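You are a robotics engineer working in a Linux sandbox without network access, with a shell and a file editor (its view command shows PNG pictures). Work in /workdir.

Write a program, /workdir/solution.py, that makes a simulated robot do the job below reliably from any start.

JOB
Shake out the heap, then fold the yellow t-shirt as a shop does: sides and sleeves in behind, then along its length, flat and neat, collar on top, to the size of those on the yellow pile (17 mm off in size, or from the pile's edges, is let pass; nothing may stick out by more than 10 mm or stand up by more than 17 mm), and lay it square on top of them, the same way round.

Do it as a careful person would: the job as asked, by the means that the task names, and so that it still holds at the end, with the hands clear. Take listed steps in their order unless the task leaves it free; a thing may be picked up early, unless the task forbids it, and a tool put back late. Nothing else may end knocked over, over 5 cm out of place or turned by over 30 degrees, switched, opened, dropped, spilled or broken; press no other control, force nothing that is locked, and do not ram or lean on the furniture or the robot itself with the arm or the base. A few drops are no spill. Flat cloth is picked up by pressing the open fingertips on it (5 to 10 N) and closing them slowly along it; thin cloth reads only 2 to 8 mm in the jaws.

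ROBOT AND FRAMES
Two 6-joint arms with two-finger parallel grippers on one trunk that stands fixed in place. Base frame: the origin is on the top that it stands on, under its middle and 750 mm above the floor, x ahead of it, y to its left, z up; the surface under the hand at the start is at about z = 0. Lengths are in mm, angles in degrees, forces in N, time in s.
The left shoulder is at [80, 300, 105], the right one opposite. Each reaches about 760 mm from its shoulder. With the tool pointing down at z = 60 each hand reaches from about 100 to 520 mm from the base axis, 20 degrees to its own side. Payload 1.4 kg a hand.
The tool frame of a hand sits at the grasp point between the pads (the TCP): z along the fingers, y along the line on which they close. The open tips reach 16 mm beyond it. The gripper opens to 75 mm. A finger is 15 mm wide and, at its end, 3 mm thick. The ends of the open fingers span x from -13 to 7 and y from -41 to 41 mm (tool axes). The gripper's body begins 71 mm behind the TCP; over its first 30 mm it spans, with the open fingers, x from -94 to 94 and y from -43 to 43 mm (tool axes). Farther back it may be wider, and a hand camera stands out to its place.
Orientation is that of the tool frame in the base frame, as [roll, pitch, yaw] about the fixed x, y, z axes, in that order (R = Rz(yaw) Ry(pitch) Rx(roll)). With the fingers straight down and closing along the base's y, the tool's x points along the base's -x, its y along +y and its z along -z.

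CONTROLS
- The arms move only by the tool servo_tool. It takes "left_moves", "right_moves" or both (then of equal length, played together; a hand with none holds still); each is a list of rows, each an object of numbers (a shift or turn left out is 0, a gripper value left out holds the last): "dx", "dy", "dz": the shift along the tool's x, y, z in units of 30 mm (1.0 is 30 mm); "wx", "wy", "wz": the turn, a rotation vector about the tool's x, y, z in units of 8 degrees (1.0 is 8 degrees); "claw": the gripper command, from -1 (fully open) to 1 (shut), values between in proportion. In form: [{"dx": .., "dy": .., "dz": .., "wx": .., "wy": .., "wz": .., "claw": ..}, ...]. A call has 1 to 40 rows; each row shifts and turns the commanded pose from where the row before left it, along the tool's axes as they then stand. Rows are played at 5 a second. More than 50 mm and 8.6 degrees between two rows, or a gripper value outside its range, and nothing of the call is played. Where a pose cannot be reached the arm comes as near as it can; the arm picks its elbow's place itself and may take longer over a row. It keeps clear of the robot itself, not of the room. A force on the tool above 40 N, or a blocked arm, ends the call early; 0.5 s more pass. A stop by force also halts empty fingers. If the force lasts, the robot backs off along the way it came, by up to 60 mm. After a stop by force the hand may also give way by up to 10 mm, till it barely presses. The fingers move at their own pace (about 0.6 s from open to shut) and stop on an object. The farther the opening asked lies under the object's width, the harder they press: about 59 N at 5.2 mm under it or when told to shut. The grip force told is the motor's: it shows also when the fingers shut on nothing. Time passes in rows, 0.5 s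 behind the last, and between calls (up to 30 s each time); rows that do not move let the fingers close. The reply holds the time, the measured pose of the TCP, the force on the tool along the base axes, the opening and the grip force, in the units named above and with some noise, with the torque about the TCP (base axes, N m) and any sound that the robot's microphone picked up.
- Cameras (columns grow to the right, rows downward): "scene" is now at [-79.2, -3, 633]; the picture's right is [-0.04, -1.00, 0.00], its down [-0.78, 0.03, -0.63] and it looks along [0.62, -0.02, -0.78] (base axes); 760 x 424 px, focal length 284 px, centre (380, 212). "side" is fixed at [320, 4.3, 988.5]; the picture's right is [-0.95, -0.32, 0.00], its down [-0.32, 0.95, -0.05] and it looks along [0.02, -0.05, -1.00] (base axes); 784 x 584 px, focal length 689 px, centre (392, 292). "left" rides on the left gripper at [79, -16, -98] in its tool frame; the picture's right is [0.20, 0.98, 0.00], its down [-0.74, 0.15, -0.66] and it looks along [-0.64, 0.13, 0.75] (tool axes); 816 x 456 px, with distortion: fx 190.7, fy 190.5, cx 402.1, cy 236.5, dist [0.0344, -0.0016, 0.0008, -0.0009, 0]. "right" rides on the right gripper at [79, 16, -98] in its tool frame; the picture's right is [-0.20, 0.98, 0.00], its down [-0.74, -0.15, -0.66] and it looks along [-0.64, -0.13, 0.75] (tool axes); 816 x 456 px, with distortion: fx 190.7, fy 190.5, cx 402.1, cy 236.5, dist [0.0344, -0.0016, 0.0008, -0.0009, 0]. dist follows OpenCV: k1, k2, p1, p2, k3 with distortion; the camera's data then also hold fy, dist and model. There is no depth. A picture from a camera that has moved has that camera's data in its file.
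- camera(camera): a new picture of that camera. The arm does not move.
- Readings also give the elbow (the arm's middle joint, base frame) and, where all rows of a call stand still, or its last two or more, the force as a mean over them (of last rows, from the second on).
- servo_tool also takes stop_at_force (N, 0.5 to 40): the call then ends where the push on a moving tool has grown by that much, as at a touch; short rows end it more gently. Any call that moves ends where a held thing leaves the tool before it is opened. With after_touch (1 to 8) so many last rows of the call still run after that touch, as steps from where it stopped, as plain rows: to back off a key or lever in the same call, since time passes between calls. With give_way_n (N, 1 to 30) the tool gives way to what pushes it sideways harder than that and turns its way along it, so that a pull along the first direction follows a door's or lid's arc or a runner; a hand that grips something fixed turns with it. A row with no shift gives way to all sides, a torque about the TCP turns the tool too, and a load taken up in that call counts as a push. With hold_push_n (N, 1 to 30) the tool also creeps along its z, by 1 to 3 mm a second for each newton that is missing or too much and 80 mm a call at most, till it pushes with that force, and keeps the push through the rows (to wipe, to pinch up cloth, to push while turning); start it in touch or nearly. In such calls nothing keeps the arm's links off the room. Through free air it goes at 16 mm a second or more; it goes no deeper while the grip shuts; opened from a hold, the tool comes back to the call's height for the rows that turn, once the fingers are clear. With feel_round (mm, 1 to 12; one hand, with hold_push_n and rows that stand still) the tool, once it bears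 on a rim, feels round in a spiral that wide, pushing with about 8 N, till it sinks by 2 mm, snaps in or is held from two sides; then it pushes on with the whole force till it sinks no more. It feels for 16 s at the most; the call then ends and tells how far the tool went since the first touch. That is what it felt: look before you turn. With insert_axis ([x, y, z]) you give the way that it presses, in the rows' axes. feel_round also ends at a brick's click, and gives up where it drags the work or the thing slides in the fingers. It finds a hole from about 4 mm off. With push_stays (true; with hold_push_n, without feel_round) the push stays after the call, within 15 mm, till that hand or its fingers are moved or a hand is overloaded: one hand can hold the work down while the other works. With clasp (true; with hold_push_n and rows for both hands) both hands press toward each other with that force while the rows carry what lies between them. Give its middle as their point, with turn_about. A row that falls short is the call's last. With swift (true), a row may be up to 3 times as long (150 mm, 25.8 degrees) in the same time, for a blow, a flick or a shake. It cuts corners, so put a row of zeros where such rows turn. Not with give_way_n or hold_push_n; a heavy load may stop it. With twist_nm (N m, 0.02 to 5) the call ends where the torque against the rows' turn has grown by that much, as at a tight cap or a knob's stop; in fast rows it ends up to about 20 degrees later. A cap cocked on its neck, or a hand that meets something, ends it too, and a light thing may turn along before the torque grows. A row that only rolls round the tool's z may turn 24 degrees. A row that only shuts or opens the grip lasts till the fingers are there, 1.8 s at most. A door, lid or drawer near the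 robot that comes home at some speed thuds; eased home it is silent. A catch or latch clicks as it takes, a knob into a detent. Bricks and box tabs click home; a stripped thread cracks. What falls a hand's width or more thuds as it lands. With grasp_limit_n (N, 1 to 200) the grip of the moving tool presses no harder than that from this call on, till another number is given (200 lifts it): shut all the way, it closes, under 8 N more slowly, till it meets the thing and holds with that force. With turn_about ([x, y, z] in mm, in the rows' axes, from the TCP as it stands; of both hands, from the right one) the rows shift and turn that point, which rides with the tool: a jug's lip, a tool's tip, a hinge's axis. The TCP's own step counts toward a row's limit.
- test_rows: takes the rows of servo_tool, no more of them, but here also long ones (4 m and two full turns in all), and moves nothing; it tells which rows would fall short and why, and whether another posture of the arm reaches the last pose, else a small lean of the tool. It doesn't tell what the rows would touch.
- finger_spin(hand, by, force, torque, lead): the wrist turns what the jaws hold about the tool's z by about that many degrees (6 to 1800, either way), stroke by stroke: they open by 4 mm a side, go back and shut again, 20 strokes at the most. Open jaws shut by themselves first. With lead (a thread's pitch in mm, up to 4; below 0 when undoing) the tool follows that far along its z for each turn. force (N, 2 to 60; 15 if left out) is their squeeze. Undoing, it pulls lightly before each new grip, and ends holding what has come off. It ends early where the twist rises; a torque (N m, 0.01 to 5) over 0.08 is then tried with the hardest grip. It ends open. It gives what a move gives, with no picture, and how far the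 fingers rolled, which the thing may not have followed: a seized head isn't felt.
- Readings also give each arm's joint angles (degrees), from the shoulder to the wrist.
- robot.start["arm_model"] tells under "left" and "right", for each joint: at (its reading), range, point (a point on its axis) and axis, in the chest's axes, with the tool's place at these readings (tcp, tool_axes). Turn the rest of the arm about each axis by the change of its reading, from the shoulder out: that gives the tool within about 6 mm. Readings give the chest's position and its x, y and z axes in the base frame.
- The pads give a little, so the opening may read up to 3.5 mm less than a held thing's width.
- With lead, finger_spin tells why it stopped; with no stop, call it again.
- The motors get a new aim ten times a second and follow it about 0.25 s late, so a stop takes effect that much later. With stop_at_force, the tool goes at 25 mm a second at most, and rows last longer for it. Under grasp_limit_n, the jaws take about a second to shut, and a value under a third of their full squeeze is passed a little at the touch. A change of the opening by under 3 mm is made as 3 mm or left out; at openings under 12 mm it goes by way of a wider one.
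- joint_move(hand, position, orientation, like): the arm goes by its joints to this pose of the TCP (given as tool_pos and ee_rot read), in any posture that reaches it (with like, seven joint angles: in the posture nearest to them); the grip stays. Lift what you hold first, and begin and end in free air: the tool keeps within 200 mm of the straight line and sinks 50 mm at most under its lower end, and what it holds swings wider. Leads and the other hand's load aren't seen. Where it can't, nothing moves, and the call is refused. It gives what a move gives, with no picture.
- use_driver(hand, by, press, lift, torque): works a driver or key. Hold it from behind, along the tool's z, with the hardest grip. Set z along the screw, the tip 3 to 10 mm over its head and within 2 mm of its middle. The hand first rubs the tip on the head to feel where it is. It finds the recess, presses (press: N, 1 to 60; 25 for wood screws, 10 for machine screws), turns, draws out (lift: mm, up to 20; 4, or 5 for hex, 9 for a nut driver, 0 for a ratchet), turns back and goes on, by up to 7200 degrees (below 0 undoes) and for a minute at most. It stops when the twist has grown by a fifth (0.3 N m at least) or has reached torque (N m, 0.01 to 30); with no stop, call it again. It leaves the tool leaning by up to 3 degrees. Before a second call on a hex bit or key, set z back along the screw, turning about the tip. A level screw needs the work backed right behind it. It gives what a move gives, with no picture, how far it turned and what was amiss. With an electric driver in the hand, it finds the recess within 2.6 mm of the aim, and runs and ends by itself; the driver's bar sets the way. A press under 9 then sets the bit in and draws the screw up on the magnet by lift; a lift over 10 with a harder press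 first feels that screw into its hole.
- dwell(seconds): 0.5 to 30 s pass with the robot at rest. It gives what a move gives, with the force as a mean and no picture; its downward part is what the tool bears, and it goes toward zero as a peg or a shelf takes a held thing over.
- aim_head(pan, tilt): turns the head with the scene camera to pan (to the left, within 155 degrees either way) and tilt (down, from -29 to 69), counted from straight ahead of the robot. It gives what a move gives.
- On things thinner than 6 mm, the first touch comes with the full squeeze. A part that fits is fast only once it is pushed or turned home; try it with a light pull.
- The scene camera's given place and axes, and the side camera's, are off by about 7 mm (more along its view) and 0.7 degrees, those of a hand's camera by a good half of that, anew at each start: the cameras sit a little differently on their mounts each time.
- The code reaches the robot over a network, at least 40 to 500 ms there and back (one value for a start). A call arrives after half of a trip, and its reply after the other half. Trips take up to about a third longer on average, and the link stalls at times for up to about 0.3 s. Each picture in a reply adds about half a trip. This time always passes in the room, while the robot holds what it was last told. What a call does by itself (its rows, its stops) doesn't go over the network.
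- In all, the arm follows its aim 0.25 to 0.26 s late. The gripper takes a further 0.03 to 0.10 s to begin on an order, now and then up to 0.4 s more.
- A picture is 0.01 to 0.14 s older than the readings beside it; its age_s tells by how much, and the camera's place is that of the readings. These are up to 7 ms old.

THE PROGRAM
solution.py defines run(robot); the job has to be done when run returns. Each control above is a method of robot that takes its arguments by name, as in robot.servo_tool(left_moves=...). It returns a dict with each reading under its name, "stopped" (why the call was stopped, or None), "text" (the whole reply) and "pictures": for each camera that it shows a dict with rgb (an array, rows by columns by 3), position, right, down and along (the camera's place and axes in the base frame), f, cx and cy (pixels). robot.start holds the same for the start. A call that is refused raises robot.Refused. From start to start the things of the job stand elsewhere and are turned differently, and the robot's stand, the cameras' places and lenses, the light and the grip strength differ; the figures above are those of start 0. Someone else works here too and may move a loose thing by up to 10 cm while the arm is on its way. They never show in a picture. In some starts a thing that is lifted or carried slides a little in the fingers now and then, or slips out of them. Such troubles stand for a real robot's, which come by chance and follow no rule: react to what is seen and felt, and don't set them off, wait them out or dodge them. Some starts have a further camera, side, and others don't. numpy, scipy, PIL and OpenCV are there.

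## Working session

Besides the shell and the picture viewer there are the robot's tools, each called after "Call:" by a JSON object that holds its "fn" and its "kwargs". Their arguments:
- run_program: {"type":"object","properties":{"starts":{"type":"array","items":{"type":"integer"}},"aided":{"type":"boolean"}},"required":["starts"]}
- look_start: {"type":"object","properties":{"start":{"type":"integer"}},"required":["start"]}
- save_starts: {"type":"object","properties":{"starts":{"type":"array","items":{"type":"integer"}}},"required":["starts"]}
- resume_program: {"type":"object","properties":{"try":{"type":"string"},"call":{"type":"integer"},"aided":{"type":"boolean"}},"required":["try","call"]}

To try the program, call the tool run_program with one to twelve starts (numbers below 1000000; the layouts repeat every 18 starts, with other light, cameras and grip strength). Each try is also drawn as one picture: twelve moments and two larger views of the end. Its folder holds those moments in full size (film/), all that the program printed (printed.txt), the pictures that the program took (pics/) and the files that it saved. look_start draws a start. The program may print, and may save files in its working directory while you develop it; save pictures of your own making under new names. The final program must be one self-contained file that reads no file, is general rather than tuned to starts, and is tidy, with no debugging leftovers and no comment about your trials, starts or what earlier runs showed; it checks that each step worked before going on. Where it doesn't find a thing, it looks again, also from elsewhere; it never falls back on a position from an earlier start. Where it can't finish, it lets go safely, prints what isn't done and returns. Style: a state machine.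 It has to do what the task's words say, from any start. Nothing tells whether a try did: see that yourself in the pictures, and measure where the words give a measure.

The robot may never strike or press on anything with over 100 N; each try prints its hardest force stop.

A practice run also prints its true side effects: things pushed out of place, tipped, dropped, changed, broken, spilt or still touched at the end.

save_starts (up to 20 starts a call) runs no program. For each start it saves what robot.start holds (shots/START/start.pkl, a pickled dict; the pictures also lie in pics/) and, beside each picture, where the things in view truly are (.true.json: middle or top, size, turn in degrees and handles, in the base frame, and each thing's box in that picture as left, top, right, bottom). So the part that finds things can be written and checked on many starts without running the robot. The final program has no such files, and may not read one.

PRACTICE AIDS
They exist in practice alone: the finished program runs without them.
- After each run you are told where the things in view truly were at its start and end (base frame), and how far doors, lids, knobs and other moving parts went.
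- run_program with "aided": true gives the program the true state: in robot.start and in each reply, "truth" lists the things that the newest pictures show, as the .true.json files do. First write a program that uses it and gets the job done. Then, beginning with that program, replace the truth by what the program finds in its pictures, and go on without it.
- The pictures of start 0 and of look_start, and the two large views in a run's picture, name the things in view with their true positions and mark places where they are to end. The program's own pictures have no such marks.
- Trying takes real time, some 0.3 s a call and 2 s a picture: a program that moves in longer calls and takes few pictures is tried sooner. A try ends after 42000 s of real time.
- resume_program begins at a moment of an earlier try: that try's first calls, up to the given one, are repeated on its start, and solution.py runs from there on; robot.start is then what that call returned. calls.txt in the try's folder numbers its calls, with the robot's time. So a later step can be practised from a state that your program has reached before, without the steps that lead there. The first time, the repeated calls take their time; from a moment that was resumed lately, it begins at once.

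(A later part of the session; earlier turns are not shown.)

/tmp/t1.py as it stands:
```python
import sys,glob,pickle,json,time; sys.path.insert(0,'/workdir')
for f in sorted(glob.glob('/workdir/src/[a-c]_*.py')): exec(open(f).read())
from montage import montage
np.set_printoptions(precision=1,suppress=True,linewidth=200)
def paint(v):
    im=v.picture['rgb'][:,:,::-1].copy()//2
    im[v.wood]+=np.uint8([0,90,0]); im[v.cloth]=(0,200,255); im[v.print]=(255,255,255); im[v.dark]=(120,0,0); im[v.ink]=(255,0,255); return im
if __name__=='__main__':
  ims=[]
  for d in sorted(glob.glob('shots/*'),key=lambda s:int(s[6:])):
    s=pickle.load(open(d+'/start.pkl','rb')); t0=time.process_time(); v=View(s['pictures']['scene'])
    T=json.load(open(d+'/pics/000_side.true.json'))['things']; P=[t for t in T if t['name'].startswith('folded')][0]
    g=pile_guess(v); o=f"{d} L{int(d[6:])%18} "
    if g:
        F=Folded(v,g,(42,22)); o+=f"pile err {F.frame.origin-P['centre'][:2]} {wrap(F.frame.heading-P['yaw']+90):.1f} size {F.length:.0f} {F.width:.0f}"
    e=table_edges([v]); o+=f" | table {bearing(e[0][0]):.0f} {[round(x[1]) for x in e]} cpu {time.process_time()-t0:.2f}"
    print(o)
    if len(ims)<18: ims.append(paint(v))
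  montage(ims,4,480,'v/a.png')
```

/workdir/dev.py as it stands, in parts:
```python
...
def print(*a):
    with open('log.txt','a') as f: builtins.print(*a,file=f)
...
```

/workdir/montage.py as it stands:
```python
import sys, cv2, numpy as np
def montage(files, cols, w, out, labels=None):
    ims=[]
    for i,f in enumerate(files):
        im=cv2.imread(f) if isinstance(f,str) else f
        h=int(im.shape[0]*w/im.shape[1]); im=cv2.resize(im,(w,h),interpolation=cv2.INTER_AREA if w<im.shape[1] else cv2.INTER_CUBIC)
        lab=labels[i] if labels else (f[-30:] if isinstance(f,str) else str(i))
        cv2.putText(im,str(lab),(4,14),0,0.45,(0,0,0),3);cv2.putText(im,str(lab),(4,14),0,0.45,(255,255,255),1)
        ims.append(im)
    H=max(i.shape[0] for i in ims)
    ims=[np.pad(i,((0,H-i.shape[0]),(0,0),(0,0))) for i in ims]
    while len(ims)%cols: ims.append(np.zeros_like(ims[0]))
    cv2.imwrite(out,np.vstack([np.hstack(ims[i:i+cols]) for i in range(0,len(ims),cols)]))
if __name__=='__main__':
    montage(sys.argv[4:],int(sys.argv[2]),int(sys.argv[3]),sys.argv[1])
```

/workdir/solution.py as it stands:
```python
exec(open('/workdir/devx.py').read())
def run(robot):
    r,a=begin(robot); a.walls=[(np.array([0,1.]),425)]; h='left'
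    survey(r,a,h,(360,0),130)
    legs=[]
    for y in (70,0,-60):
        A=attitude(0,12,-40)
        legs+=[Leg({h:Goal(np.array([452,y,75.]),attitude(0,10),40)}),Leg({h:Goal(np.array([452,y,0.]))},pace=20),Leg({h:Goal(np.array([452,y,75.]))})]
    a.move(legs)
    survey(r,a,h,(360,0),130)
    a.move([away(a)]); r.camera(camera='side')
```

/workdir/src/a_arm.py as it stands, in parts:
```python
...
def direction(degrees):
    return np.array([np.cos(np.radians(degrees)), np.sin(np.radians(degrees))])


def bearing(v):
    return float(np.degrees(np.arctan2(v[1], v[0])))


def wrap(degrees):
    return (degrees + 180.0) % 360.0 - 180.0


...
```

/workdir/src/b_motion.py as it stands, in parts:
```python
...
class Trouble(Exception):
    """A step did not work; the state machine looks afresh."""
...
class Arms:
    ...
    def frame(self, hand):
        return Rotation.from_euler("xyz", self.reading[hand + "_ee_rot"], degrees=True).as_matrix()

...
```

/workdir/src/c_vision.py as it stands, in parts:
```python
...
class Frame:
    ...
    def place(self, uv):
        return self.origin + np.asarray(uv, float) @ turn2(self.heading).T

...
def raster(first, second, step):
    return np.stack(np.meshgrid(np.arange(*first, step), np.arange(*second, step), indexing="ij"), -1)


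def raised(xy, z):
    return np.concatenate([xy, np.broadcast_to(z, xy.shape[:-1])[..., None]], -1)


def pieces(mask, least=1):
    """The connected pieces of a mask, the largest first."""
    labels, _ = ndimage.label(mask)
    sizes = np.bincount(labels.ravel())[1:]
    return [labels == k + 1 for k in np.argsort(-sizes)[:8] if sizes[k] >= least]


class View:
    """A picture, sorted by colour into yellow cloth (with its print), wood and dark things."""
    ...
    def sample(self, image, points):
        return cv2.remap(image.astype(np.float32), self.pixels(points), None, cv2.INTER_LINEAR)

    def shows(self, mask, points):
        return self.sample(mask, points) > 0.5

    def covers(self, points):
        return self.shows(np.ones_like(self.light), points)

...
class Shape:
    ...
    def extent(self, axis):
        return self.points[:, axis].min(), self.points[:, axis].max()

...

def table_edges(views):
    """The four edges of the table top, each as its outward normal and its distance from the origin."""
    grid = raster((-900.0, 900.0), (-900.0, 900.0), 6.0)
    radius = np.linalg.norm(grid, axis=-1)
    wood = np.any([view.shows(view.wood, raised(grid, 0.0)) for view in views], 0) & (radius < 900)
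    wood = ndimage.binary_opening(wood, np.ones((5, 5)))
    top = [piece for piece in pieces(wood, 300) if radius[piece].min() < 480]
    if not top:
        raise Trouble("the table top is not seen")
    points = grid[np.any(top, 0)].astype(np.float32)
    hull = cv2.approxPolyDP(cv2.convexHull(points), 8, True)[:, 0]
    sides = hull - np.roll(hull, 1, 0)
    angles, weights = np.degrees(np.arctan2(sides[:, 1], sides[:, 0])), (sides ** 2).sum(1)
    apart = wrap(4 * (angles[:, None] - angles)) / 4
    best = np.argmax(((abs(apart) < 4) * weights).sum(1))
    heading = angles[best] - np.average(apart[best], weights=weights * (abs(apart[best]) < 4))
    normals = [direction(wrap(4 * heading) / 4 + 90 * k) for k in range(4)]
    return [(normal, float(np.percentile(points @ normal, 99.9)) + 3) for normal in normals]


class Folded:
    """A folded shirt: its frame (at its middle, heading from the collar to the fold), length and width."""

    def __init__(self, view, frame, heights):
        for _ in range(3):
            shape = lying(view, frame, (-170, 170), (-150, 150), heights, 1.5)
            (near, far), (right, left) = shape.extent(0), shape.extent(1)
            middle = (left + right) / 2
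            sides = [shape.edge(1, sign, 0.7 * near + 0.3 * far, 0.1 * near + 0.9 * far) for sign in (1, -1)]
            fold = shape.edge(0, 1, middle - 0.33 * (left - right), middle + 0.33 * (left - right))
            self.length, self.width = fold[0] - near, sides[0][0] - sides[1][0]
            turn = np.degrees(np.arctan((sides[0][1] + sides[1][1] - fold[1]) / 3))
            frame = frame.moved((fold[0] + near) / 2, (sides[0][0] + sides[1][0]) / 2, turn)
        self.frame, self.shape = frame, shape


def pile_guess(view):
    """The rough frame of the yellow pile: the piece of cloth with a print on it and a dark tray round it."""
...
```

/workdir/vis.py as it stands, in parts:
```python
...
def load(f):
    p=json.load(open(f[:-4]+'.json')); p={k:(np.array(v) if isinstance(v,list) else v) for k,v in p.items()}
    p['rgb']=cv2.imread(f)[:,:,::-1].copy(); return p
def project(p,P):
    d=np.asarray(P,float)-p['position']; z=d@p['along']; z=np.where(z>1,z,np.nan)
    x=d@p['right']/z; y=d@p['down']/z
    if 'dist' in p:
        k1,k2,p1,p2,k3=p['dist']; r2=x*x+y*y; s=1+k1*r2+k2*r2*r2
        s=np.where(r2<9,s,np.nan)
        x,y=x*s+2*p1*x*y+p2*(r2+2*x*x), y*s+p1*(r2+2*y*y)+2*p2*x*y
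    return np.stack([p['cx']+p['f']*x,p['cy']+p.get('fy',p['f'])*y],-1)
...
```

View /workdir/v/a.png

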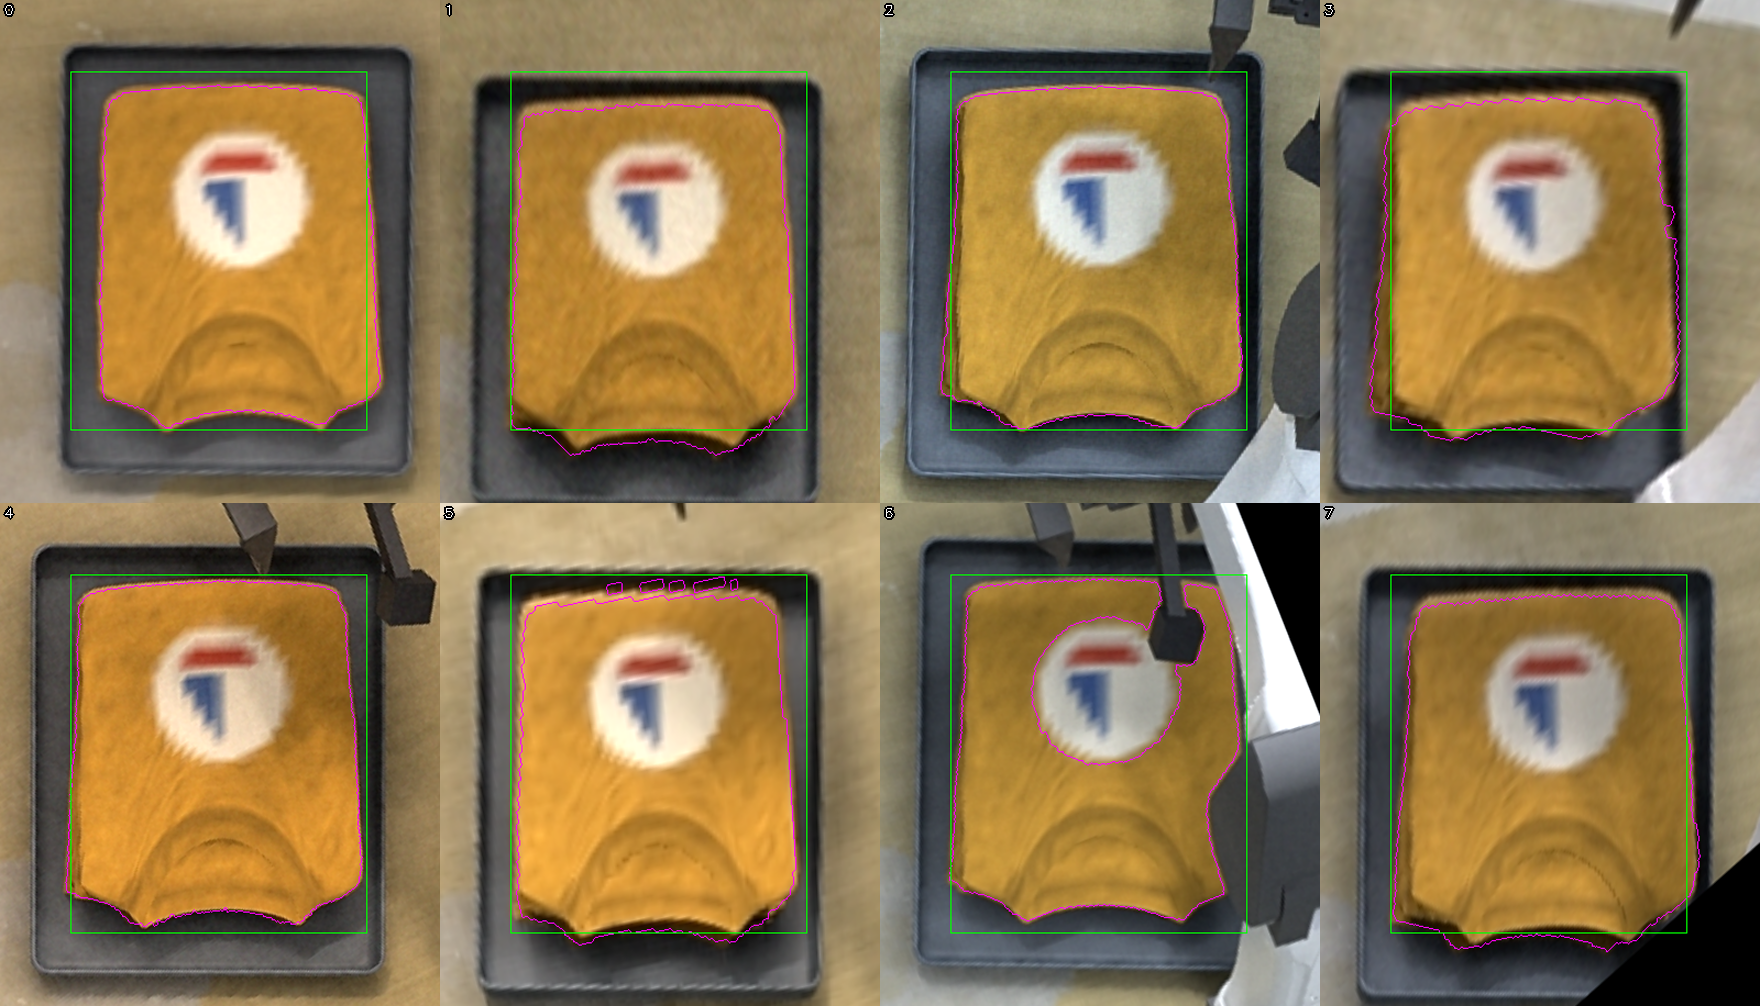

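```bash
cd /workdir && python3 - <<'E'
import re
s=open('src/c_vision.py').read()
a=s.index('def table_edges'); b=s.index('class Folded')
s=s[:a]+'''def table_edges(views):
    """The four edges of the table top, each as its outward normal and its distance from the origin."""
    grid = raster((-900.0, 900.0), (-900.0, 900.0), 6.0)
    radius, floor = np.linalg.norm(grid, axis=-1), raised(grid, 0.0)
    seen = np.any([view.covers(floor) for view in views], 0) & (radius < 900)
    wood = ndimage.binary_opening(np.any([view.shows(view.wood, floor) for view in views], 0) & seen, np.ones((5, 5)))
    top = np.any([piece & (radius[piece].min() < 480) for piece in pieces(wood, 300)] + [radius < 20], 0)
    rim = top & ~ndimage.binary_erosion(top) & ndimage.binary_erosion(seen, iterations=3)
    if rim.sum() < 100:
        raise Trouble("the table top is not seen")

    def edge_along(heading):
        inner, outer = np.percentile(grid[top][::5] @ direction(heading), [93, 100])
        counts, bins = np.histogram(grid[rim] @ direction(heading), np.arange(inner, outer + 16, 4))
        counts = np.convolve(counts, [1, 1, 1], "same")
        return counts.max(), bins[counts.argmax()] + 5 if counts.max() > 25 else outer

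    heading = max(np.arange(-60.0, 30.0), key=lambda angle: sum(edge_along(angle + 90 * k)[0] ** 2 for k in range(4)))
    return [(direction(heading + 90 * k), float(edge_along(heading + 90 * k)[1])) for k in range(4)]


'''+s[b:]
open('src/c_vision.py','w').write(s)
E
cat > /tmp/t3.py <<'E'
exec(open('/tmp/t1.py').read().split("if __name__")[0])
R={}
for d in sorted(glob.glob('shots/*'),key=lambda s:int(s[6:])%18):
    s=pickle.load(open(d+'/start.pkl','rb')); t0=time.process_time(); v=View(s['pictures']['scene'])
    T=json.load(open(d+'/pics/000_side.true.json'))['things']; P=[t for t in T if t['name'].startswith('folded')][0]
    g=pile_guess(v); o=f"{d} L{int(d[6:])%18} "
    if g:
        for hs in ((40,),(40,30),(40,22),(36,26)):
            F=Folded(v,g,hs); R.setdefault(hs,[]).append([*(F.frame.origin-P['centre'][:2]),wrap(F.frame.heading-P['yaw']+90),F.length,F.width,np.diff(F.shape.extent(1))[0]])
    e=table_edges([v]); o+=f" | table {bearing(e[0][0]):.0f} {[round(x[1]) for x in e]} cpu {time.process_time()-t0:.2f}"
    print(o)
for k,v in R.items(): print(k,np.mean(v,0),np.std(v,0))
E
python3 /tmp/t3.py
```

```text
shots/0 L0  | table 0 [565, 485, 78, 876] cpu 0.29
shots/18 L0  | table 0 [541, 473, 132, 702] cpu 0.27
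shots/19 L1  | table 0 [503, 468, 18, 834] cpu 0.17
shots/1 L1  | table 0 [493, 469, 192, 869] cpu 0.21
shots/200108 L2  | table -1 [498, 534, 18, 809] cpu 0.17
shots/2 L2  | table 1 [501, 522, 18, 850] cpu 0.18
shots/800174 L2  | table -1 [487, 535, 225, 286] cpu 0.17
shots/20 L2  | table 0 [485, 533, 263, 324] cpu 0.19
shots/5042 L2  | table 1 [503, 513, 18, 851] cpu 0.18
shots/3 L3  | table 0 [541, 787, 215, 372] cpu 0.28
shots/21 L3  | table -1 [548, 783, 200, 389] cpu 0.20
shots/22 L4  | table 0 [539, 534, 210, 264] cpu 0.26
shots/4 L4  | table 0 [557, 523, 72, 840] cpu 0.27
shots/23 L5  | table -1 [487, 616, 263, 479] cpu 0.27
shots/5 L5  | table 0 [491, 623, 204, 739] cpu 0.30
shots/900185 L5  | table 0 [523, 635, 239, 751] cpu 0.31
shots/300119 L5  | table 0 [509, 629, 259, 504] cpu 0.29
shots/60053 L5  | table 0 [478, 605, 251, 498] cpu 0.17
shots/6 L6  | table 0 [529, 479, 193, 857] cpu 0.21
shots/24 L6  | table 0 [539, 449, 207, 894] cpu 0.22
shots/25 L7  | table 0 [499, 439, 228, 858] cpu 0.20
shots/7 L7  | table 0 [485, 421, 114, 379] cpu 0.17
shots/8 L8  | table -1 [559, 439, 18, 785] cpu 0.17
shots/26 L8  | table 1 [548, 402, 198, 896] cpu 0.23
shots/70064 L8  | table -1 [541, 421, 145, 893] cpu 0.20
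shots/400130 L8  | table -1 [555, 415, -18, 343] cpu 0.17
shots/27 L9  | table -1 [502, 426, 60, 886] cpu 0.18
shots/9 L9  | table 0 [499, 427, 252, 894] cpu 0.21
shots/999999 L9  | table 0 [497, 433, 257, 894] cpu 0.22
shots/10 L10  | table 0 [545, 876, 203, 396] cpu 0.29
shots/28 L10  | table -1 [544, 884, 214, 473] cpu 0.19
shots/500141 L11  | table 0 [541, 576, 186, 785] cpu 0.28
shots/11 L11  | table 0 [547, 570, 162, 793] cpu 0.29
shots/29 L11  | table 0 [547, 559, 185, 785] cpu 0.31
shots/80075 L11  | table 0 [557, 552, 72, 785] cpu 0.29
shots/950196 L12  | table 0 [535, 661, 186, 570] cpu 0.19
shots/30 L12  | table 1 [569, 682, 196, 368] cpu 0.27
shots/12 L12  | table 0 [545, 665, 144, 486] cpu 0.17
shots/13 L13  | table 0 [533, 401, 209, 894] cpu 0.22
shots/1003 L13  | table 1 [545, 413, 119, 609] cpu 0.18
shots/2011 L13  | table 1 [522, 415, 223, 895] cpu 0.22
shots/31 L13  | table 0 [563, 445, 199, 816] cpu 0.22
shots/600152 L14  | table -45 [891, 393, 424, 355] cpu 0.28
shots/14 L14  | table -45 [895, 393, 424, 352] cpu 0.29
shots/90086 L14  | table -45 [895, 401, 428, 360] cpu 0.30
shots/3020 L14  | table -45 [882, 419, 431, 123] cpu 0.28
shots/32 L14  | table -46 [894, 405, 401, 346] cpu 0.28
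shots/33 L15  | table -1 [493, 517, 177, 848] cpu 0.29
shots/15 L15  | table 1 [497, 522, 207, 548] cpu 0.26
shots/16 L16  | table 1 [565, 424, 18, 817] cpu 0.18
shots/34 L16  | table 1 [560, 422, 125, 728] cpu 0.20
shots/17 L17  | table 0 [505, 535, 114, 864] cpu 0.31
shots/35 L17  | table 0 [497, 521, 246, 336] cpu 0.27
shots/700163 L17  | table -1 [483, 530, 243, 760] cpu 0.28
shots/4031 L17  | table 0 [493, 521, 186, 636] cpu 0.18
shots/100097 L17  | table 0 [497, 517, 162, 774] cpu 0.19
(40,) [ -9.    4.2   1.3 219.  185.7 198.1] [ 8.7  7.2  0.8  4.9 11.3 13.8]
(40, 30) [ -6.2   2.9   1.  214.9 181.5 193.9] [ 8.8  7.   0.9  4.   8.6 10.9]
(40, 22) [ -4.    1.7   0.9 211.7 178.3 190.6] [8.8 7.  0.8 3.6 6.6 9.1]
(36, 26) [ -3.1   1.2   1.1 216.2 182.8 195.2] [ 8.9  7.2  0.9  4.1  8.7 11.2]
```

```bash
cd /workdir && cat > /tmp/t4.py <<'E'
exec(open('/tmp/t1.py').read().split("if __name__")[0])
R={}
for d in sorted(glob.glob('shots/*'),key=lambda s:int(s[6:])%18):
    s=pickle.load(open(d+'/start.pkl','rb')); v=View(s['pictures']['scene'])
    T=json.load(open(d+'/pics/000_side.true.json'))['things']; P=[t for t in T if t['name'].startswith('folded')][0]
    g=pile_guess(v)
    if g:
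        rgb=cv2.GaussianBlur(v.picture['rgb'].astype(np.float32),(0,0),0.7); ch=rgb[...,0]-rgb[...,2]
        lev=np.median(v.sample(ch,raised(g.place(raster((-80,0),(-60,60),4)),44.)))
        c0=v.cloth.copy()
        for fr in (0.45,0.6,0.7):
            v.cloth=ndimage.binary_fill_holes((ch>fr*lev)&ndimage.binary_dilation(c0,iterations=1))
            for hs in ((40,),(36,)):
                F=Folded(v,g,hs); R.setdefault((fr,hs),[]).append([*(F.frame.origin-P['centre'][:2]),wrap(F.frame.heading-P['yaw']+90),F.length,F.width,np.diff(F.shape.extent(1))[0]])
for k,v in R.items(): print(k,np.mean(v,0),np.std(v,0))
E
python3 /tmp/t4.py
```

```text
(0.45, (40,)) [ -5.4   3.3   1.2 218.8 185.9 198.6] [ 9.1  7.   0.8  3.5  9.5 12.9]
(0.45, (36,)) [ -2.3   1.6   1.2 220.4 187.2 199.9] [ 9.1  7.1  0.7  3.6  9.5 12.8]
(0.6, (40,)) [ -4.1   1.4   0.4 217.4 179.7 192.8] [ 9.   7.   1.   3.9  7.4 10.7]
(0.6, (36,)) [ -1.2  -0.3   0.5 219.2 180.7 194. ] [ 9.1  7.3  1.3  4.   7.4 10.6]
(0.7, (40,)) [ -3.3  -0.1   1.2 215.5 174.5 185.7] [9.3 7.5 0.8 4.2 4.9 7.5]
(0.7, (36,)) [ -0.2  -1.7   1.1 216.9 175.5 186.4] [9.4 7.8 0.8 4.1 4.9 7.7]
```

```bash
cd /workdir && cat > stereo.py <<'E'
import sys,glob; sys.path.insert(0,'/workdir')
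from vis import *
from scipy import ndimage
def hmap(ps,xr,yr,zs,s=1.0,win=9):
    X,Y=np.meshgrid(np.arange(xr[1],xr[0],-s),np.arange(yr[1],yr[0],-s),indexing='ij')
    gs=[]
    for p in ps:
        g=np.log(p['rgb'].astype(np.float32)[...,:2].sum(-1)+10); gs.append(cv2.GaussianBlur(g,(0,0),0.6)-cv2.GaussianBlur(g,(0,0),2.5))
    C=[]
    for z in zs:
        P=np.stack([X,Y,np.full_like(X,z,dtype=float)],-1); W=[]
        for p,g in zip(ps,gs):
            uv=np.nan_to_num(project(p,P),nan=-100).astype(np.float32); W.append(cv2.remap(g,uv,None,cv2.INTER_LINEAR))
        B=lambda a: cv2.GaussianBlur(a,(0,0),win/2)
        W=[w/np.sqrt(B(w*w)+1e-6) for w in W]
        C.append(sum(np.maximum(B(W[i]*W[j]),0) for i in range(len(W)) for j in range(i)))
    C=np.array(C); return zs[C.argmax(0)],C.max(0)
def colour(H,lo,hi): return cv2.applyColorMap(np.clip((H-lo)/(hi-lo)*255,0,255).astype(np.uint8),cv2.COLORMAP_JET)
if __name__=='__main__':
    from montage import montage
    fs=sorted(glob.glob('runs/021_start26/pics/*left.png')); ims=[]
    for k in (0,3):
        ps=[load(f) for f in fs[k:k+3]]
        H,C=hmap(ps,(200,520),(-160,160),np.arange(-20,60,1.))
        ims+=[top(ps[0],(200,520),(-160,160),25,1.0,False),top(ps[1],(200,520),(-160,160),25,1.0,False),colour(H,-5,45)]
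        print(np.round(H[30:290:15,40:290:15]).astype(int))
    montage(ims,3,500,'v/a.png')
E
python3 stereo.py
```

```text
[[ -2  -1  52   9  -1   0  -9 -17 -10  -4 -10 -12 -13 -11  23  22  26]
 [ -2  -5   0  -7  11  12  11   8   4   8  10   9   6  14  11  49  18]
 [ 51 -15  13  18  25  -8  29  27 -20  27  31  32  32  29  55 -20  31]
 [-18  55  15  21  25  23  24  25  -5  -3  30  29  24  51  41  13  49]
 [-18   8  11  13  19  25  24  10  13  11  18 -20  26  27  48  19   3]
 [-19 -14  19  24  19   0  14  17  17  13  24  24  34  36  36  37   6]
 [ 32   2  -1  31  34  36  25  35  33  30  46  34  49  53  36  17  39]
 [ -1   4  14  24  40  -9  39  43  40  38  12  30 -12  39 -14  27 -20]
 [ 21 -14  24   0 -19  -6  42  48  46  44  33  31  46  49  54  16  21]
 [ 21  -3  22  48  34   8   9  56   8  14  33  51  54  53  55  54  37]
 [-13 -11 -17 -16 -11  -8  35  -3  58  35  33  50  55 -20 -20 -20 -20]
 [ -4  13  14  55  38  56  52  58  59 -20 -20 -20 -20 -20 -20 -20 -20]
 [ -4  13  16 -20 -20 -20 -20 -20 -20 -20 -20 -20 -20 -20 -20 -20 -20]
 [-20 -20 -20 -20 -20 -20 -20 -20 -20 -20 -20 -20 -20 -20 -20 -20 -20]
 [-20 -20 -20 -20 -20 -20 -20 -20 -20 -20 -20 -20 -20 -20 -20 -20 -20]
 [-20 -20 -20 -20 -20 -20 -20 -20 -20 -20 -20 -20 -20 -20 -20 -20 -20]
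 [-20 -20 -20 -20 -20 -20 -20 -20 -20 -20 -20 -20 -20 -20 -20 -20 -20]
 [-20 -20 -20 -20 -20 -20 -20 -20 -20 -20 -20 -20 -20 -20 -20 -20 -20]]
[[ -5  -5 -12 -11  -7  -4  -3  -1   0  -1  -1  -2  -5  -2  -1   9  11]
 [-18 -20  -5   8   9   7   7   4   6   9  11  12  15  17  16  15   5]
 [ 49  -6   7  14  17  15   8   8   9  10  15  17  34  37  31   8   4]
 [-17 -12   6  14  16  17  12  10   8   8  -3  21  36  10  37 -13  26]
 [ 32  -6   8  14  19  23  20  14  15  16  15  13  22  31  38  21  12]
 [-15  -3   6  15  22  28  22  21  23  24  20  24  23  23  35 -20  41]
 [-10 -11   6  19  28  28  28  31  34  35  53  32  24  26  34  18 -13]
 [ 50   4  12  23  30  32  32  37  39  39  58  34 -19 -13  34   8  -2]
 [ 49  57  10  25  32  35  37  39  43  41  38  39  47  42  51  30  22]
 [ 36  -2  25  27  31  35  36  38  -6 -20  42  43  59  45  53  34  54]
 [ 21 -10  13  26  29  34  22  38  -6  57  43  59  51 -20 -20 -20 -20]
 [-11  -3  18  41  22  29  47  55 -20 -20 -20 -20 -20 -20 -20 -20 -20]
 [-20 -20 -20 -20 -20 -20 -20 -20 -20 -20 -20 -20 -20 -20 -20 -20 -20]
 [-20 -20 -20 -20 -20 -20 -20 -20 -20 -20 -20 -20 -20 -20 -20 -20 -20]
 [-20 -20 -20 -20 -20 -20 -20 -20 -20 -20 -20 -20 -20 -20 -20 -20 -20]
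 [-20 -20 -20 -20 -20 -20 -20 -20 -20 -20 -20 -20 -20 -20 -20 -20 -20]
 [-20 -20 -20 -20 -20 -20 -20 -20 -20 -20 -20 -20 -20 -20 -20 -20 -20]
 [-20 -20 -20 -20 -20 -20 -20 -20 -20 -20 -20 -20 -20 -20 -20 -20 -20]]
```

View /workdir/v/a.png

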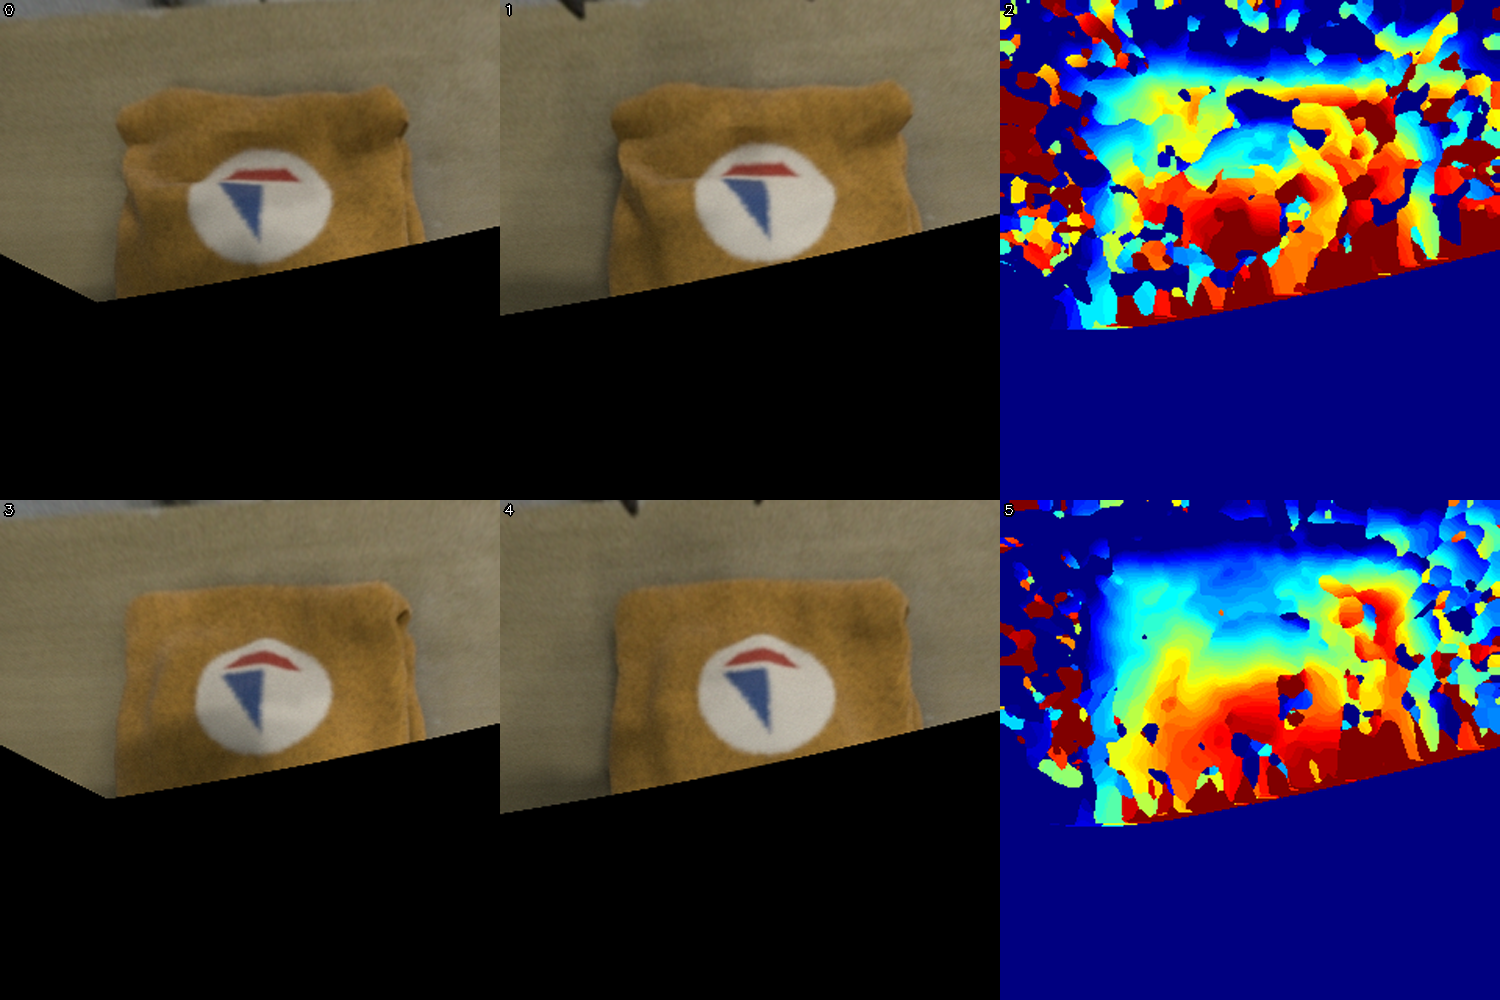

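```bash
cd /workdir && cat runs/006_start10/solution.py; for s in 3 10 14; do cat runs/006_start$s/log.txt | cut -c1-260; done; ls runs/006_start10; python3 - <<'E'
from montage import montage
import glob
montage([f for s in (3,10,14) for f in sorted(glob.glob(f'runs/006_start{s}/pics/*right.png'))[1:]],3,640,'v/a.png')
E
```

```text
import sys, os
sys.path.insert(0,'/workdir')
from dev import *
def run(robot):
    d=Dev(robot); v=variant()
    def test(h,p,R):
        p0,R0=d.cmd[h]; dd=R0.T@(np.array(p)-p0)/30; w=np.degrees(Rot.from_matrix(R0.T@R).as_rotvec())/8
        t0=time.time()
        r=robot.test_rows(**{h+"_moves":[dict(dx=dd[0],dy=dd[1],dz=dd[2],wx=w[0],wy=w[1],wz=w[2])]})
        print(h,p,round(ik(h,p,R)[1]),round(time.time()-t0,1),list(r.keys()),r['text'][:400].replace('\n',' / '))
    if v==3:
        test('left',[200,205,50],tool(-34,20))
        test('left',[200,205,50],tool(56,0))
        test('left',[20,150,20],tool(-180,0))
        test('left',[80,40,20],tool(-90,0))
        test('left',[90,-160,20],tool(-90,15))
        test('left',[380,-200,120],tool(-55,50))
        test('left',[396,297,-30],tool(0,0))
    def tray(): return [t for t in d.truth() if t['name']=='stock tray'][0]
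    T=tray(); a=T['yaw']-90; c=np.array(T['centre'][:2]); u=np.array([np.sin(np.radians(a)),-np.cos(np.radians(a))])
    g=c+u*112; print(T)
    R=tool(a,25 if v==14 else 5)
    d.go(dict(left=([300,400,200],tool(20,30)),right=([*g,110],tool(a,30 if v==14 else 15),0.35)),tag='over')
    d.cam('right'); d.head(-20,55); d.cam('scene')
    d.go(dict(right=([*g,50],R)),dict(right=([*g,24],),n=3),tag='down')
    d.cam('right')
    d.go(dict(right=(None,None,1),n=1),grasp_limit_n=30,tag='grip')
    goal=np.array([300,-560])
    d.go(dict(right=([*goal,26],tool(0,5))),step=20,tag='slide'); d.cam('scene'); d.cam('right'); print(d.truth())
    d.go(dict(right=([*g,26],R)),step=20,tag='back')
    d.go(dict(right=(None,None,0.35),n=1),dict(right=([*g,110],tool(a,30 if v==14 else 15))),tag='up'); d.cam('scene'); print(d.truth())
left [200, 205, 50] 30 2.7 ['stopped', 'text', 'left hand would fall short', 'truth', 'pictures'] left hand would fall short: row 1 (row 1: the arm would meet the robot's body; short by 35.0 mm and 6.0 degrees; no clear posture reaches the last pose from here;
left [200, 205, 50] 26 1.1 ['stopped', 'text', 'every row is in reach', 'truth', 'pictures'] every row is in reach
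left [20, 150, 20] 29 1.0 ['stopped', 'text', 'left hand would fall short', 'truth', 'pictures'] left hand would fall short: row 1 (row 1: the arm would meet the robot's body; short by 194.0 mm and 84.0 degrees; no clear posture reaches the last pose from here
left [80, 40, 20] 36 1.2 ['stopped', 'text', 'left hand would fall short', 'truth', 'pictures'] left hand would fall short: row 1 (row 1: the arm would meet the robot's body; short by 25.0 mm and 5.0 degrees; no clear posture reaches the last pose from here)
left [90, -160, 20] 33 1.0 ['stopped', 'text', 'left hand would fall short', 'truth', 'pictures'] left hand would fall short: row 1 (row 1: the arm would meet the robot's body; short by 14.0 mm and 2.0 degrees; no clear posture reaches the last pose from here;
left [380, -200, 120] 26 0.7 ['stopped', 'text', 'every row is in reach', 'truth', 'pictures'] every row is in reach
left [396, 297, -30] 40 0.9 ['stopped', 'text', 'every row is in reach', 'truth', 'pictures'] every row is in reach
{'name': 'stock tray', 'centre': [323.0, 4.0, 11.0], 'size': [230.0, 280.0, 22.0], 'yaw': 85.0, 'tilt': 0, 'foot_top_z': [0.0, 22.0]}
[  23s t=2.4] over  | l [299, 400, 201] e[-1, 0, 1] F[2, 1, 2] g75.0/0 | r [312, -108, 110] e[-2, 0, 0] F[3, 1, 0] g24.1/0
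      [[378, 351, 1], [363, 301, 2], [384, 245, 1], [317, 387, 1]] n[359, 307, 69] open 0.18 top 106.0
[  27s t=6.1] down  | l [299, 400, 200] e[-1, 0, 0] F[1, 1, 1] g75.0/0 | r [313, -107, 26] e[0, 0, 2] F[2, 2, 1] g24.1/0
      [[378, 351, 1], [363, 301, 2], [384, 245, 1], [317, 387, 1]] n[359, 307, 69] open 0.18 top 106.0
[  31s t=8.2] grip  | l [299, 400, 200] e[-1, 0, 0] F[2, 0, -1] g75.0/0 | r [314, -103, 25] e[1, 5, 1] F[4, 2, 1] g3.0/32
      [[378, 351, 1], [363, 301, 2], [384, 245, 1], [317, 387, 1]] n[359, 307, 69] open 0.18 top 106.0
[  40s t=13.4] slide  | l [299, 400, 200] e[-1, 0, 0] F[0, 1, 1] g75.0/0 | r [306, -560, 26] e[6, 0, 0] F[0, 2, -1] g2.9/30
      [[378, 351, 1], [363, 301, 2], [384, 245, 1], [317, 387, 1]] n[359, 307, 69] open 0.18 top 106.0
[{'name': 'yellow t-shirt', 'centre': [360.0, 334.0, 33.0], 'corners': [[260.0, 350.0, 38.0], [383.0, 225.0, 3.0], [465.0, 311.0, 2.0], [410.0, 418.0, 3.0]], 'top_z': 106.0, 'own_corners': [[378.0, 351.0, 1.0], [363.0, 301.0, 2.0], [384.0, 245.0, 1.0], [317.0,
[  50s t=18.8] back  | l [299, 400, 200] e[-1, 0, 0] F[1, 0, 0] g75.0/0 | r [307, -105, 27] e[-6, 3, 1] F[-4, -4, -1] g2.9/31
      [[378, 351, 1], [363, 301, 2], [384, 245, 1], [317, 387, 1]] n[359, 307, 69] open 0.18 top 106.0
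[  52s t=20.4] up  | l [299, 400, 200] e[-1, 0, 0] F[0, 0, 0] g75.0/0 | r [313, -108, 108] e[0, -1, -2] F[4, 2, 2] g23.9/0
      [[378, 351, 1], [363, 301, 2], [384, 245, 1], [317, 387, 1]] n[359, 307, 69] open 0.18 top 106.0
[{'name': 'yellow t-shirt', 'centre': [360.0, 334.0, 33.0], 'corners': [[260.0, 350.0, 38.0], [383.0, 225.0, 3.0], [465.0, 311.0, 2.0], [410.0, 418.0, 3.0]], 'top_z': 106.0, 'own_corners': [[378.0, 351.0, 1.0], [363.0, 301.0, 2.0], [384.0, 245.0, 1.0], [317.0,
{'name': 'stock tray', 'centre': [352.0, -28.0, 11.0], 'size': [230.0, 280.0, 22.0], 'yaw': 70.0, 'tilt': 0, 'foot_top_z': [0.0, 22.0]}
[   1s t=1.8] over  | l [300, 402, 198] e[0, 2, -2] F[1, 0, 1] g74.9/0 | r [314, -134, 109] e[1, -1, -1] F[4, 2, 1] g24.8/0
      [[352, 446, 1], [364, 396, 2], [410, 357, 1], [282, 447, 1]] n[358, 399, 69] open 0.18 top 106.0
[   7s t=6.8] down  | l [300, 402, 198] e[0, 2, -2] F[1, 0, 0] g74.9/0 | r [313, -133, 26] e[0, 0, 2] F[2, 2, 0] g24.8/0
      [[352, 446, 1], [364, 396, 2], [410, 357, 1], [282, 447, 1]] n[358, 399, 69] open 0.18 top 106.0
[  11s t=9.7] grip  | l [300, 402, 198] e[0, 2, -2] F[0, 1, 1] g74.9/0 | r [317, -127, 26] e[3, 6, 2] F[1, 0, 1] g3.3/31
      [[352, 446, 1], [364, 396, 2], [410, 357, 1], [282, 447, 1]] n[358, 399, 69] open 0.18 top 106.0
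[  21s t=15.0] slide  | l [300, 402, 198] e[0, 2, -2] F[1, -2, 0] g74.9/0 | r [301, -566, 26] e[1, -6, 0] F[-3, 5, -1] g3.0/29
      [[352, 446, 1], [364, 396, 2], [410, 357, 1], [282, 447, 1]] n[358, 399, 69] open 0.18 top 106.0
[{'name': 'yellow t-shirt', 'centre': [346.0, 422.0, 33.0], 'corners': [[251.0, 387.0, 38.0], [420.0, 339.0, 3.0], [448.0, 455.0, 2.0], [347.0, 520.0, 3.0]], 'top_z': 106.0, 'own_corners': [[352.0, 446.0, 1.0], [364.0, 396.0, 2.0], [410.0, 357.0, 1.0], [282.0,
[  33s t=21.2] back  | l [300, 402, 198] e[0, 2, -2] F[0, 0, 1] g74.9/0 | r [314, -126, 28] e[1, 7, 2] F[-2, -4, 0] g3.0/31
      [[352, 446, 1], [364, 396, 2], [410, 357, 1], [282, 447, 1]] n[358, 399, 69] open 0.18 top 106.0
[  35s t=23.1] up  | l [300, 402, 198] e[0, 2, -2] F[0, 0, 1] g74.9/0 | r [312, -133, 108] e[-2, 0, -2] F[4, 1, 1] g24.1/0
      [[352, 446, 1], [364, 396, 2], [410, 357, 1], [282, 447, 1]] n[358, 399, 69] open 0.18 top 106.0
[{'name': 'yellow t-shirt', 'centre': [346.0, 422.0, 33.0], 'corners': [[251.0, 387.0, 38.0], [420.0, 339.0, 3.0], [448.0, 455.0, 2.0], [347.0, 520.0, 3.0]], 'top_z': 106.0, 'own_corners': [[352.0, 446.0, 1.0], [364.0, 396.0, 2.0], [410.0, 357.0, 1.0], [282.0,
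{'name': 'stock tray', 'centre': [514.0, -193.0, 11.0], 'size': [230.0, 280.0, 22.0], 'yaw': 126.0, 'tilt': 0, 'foot_top_z': [0.0, 22.0]}
[   1s t=1.9] over  | l [300, 402, 200] e[0, 2, 0] F[0, -1, -1] g75.0/0 | r [581, -282, 113] e[2, 2, 3] F[-10, 1, -2] g23.9/0
      [[210, 117, 1], [246, 79, 2], [305, 69, 1], [148, 82, 1]] n[239, 78, 69] open 0.18 top 106.0
[   7s t=6.0] down  | l [299, 402, 200] e[-1, 2, 0] F[0, 0, 0] g75.0/0 | r [585, -284, 30] e[5, 0, 6] F[2, 0, 1] g23.9/0
      [[210, 117, 1], [246, 79, 2], [305, 69, 1], [148, 82, 1]] n[239, 78, 69] open 0.18 top 106.0
[  10s t=7.9] grip  | l [299, 402, 200] e[-1, 2, 0] F[0, 0, 0] g75.0/0 | r [582, -284, 26] e[2, 0, 2] F[-9, 1, 0] g2.7/60
      [[210, 117, 1], [246, 79, 2], [305, 69, 1], [148, 82, 1]] n[239, 78, 69] open 0.18 top 106.0
[  18s t=12.7] slide  | l [299, 402, 200] e[-1, 2, 0] F[0, 0, 0] g75.0/0 | r [311, -562, 27] e[11, -2, 1] F[0, 2, 0] g2.7/31
      [[210, 117, 1], [246, 79, 2], [305, 69, 1], [148, 82, 1]] n[239, 78, 69] open 0.18 top 106.0
[{'name': 'yellow t-shirt', 'centre': [216.0, 92.0, 33.0], 'corners': [[152.0, 14.0, 38.0], [322.0, 58.0, 4.0], [288.0, 172.0, 2.0], [168.0, 178.0, 3.0]], 'top_z': 106.0, 'own_corners': [[210.0, 117.0, 1.0], [246.0, 79.0, 2.0], [305.0, 69.0, 1.0], [148.0, 82.0
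[  29s t=18.1] back  | l [298, 402, 200] e[-2, 2, 0] F[0, 0, 0] g75.0/0 | r [573, -291, 26] e[-7, -7, 0] F[-2, -1, 0] g2.9/31
      [[210, 117, 1], [246, 79, 2], [305, 69, 1], [148, 82, 1]] n[239, 78, 69] open 0.18 top 106.0
[  31s t=19.9] up  | l [298, 402, 200] e[-2, 2, 0] F[1, 1, 0] g75.0/0 | r [582, -281, 107] e[2, 3, -3] F[5, 1, 1] g24.8/0
      [[210, 117, 1], [246, 79, 2], [305, 69, 1], [148, 82, 1]] n[239, 78, 69] open 0.18 top 106.0
[{'name': 'yellow t-shirt', 'centre': [216.0, 92.0, 33.0], 'corners': [[152.0, 14.0, 38.0], [322.0, 58.0, 4.0], [288.0, 172.0, 2.0], [168.0, 178.0, 3.0]], 'top_z': 106.0, 'own_corners': [[210.0, 117.0, 1.0], [246.0, 79.0, 2.0], [305.0, 69.0, 1.0], [148.0, 82.0
calls.txt
film
film.png
log.txt
pics
printed.txt
solution.py
```

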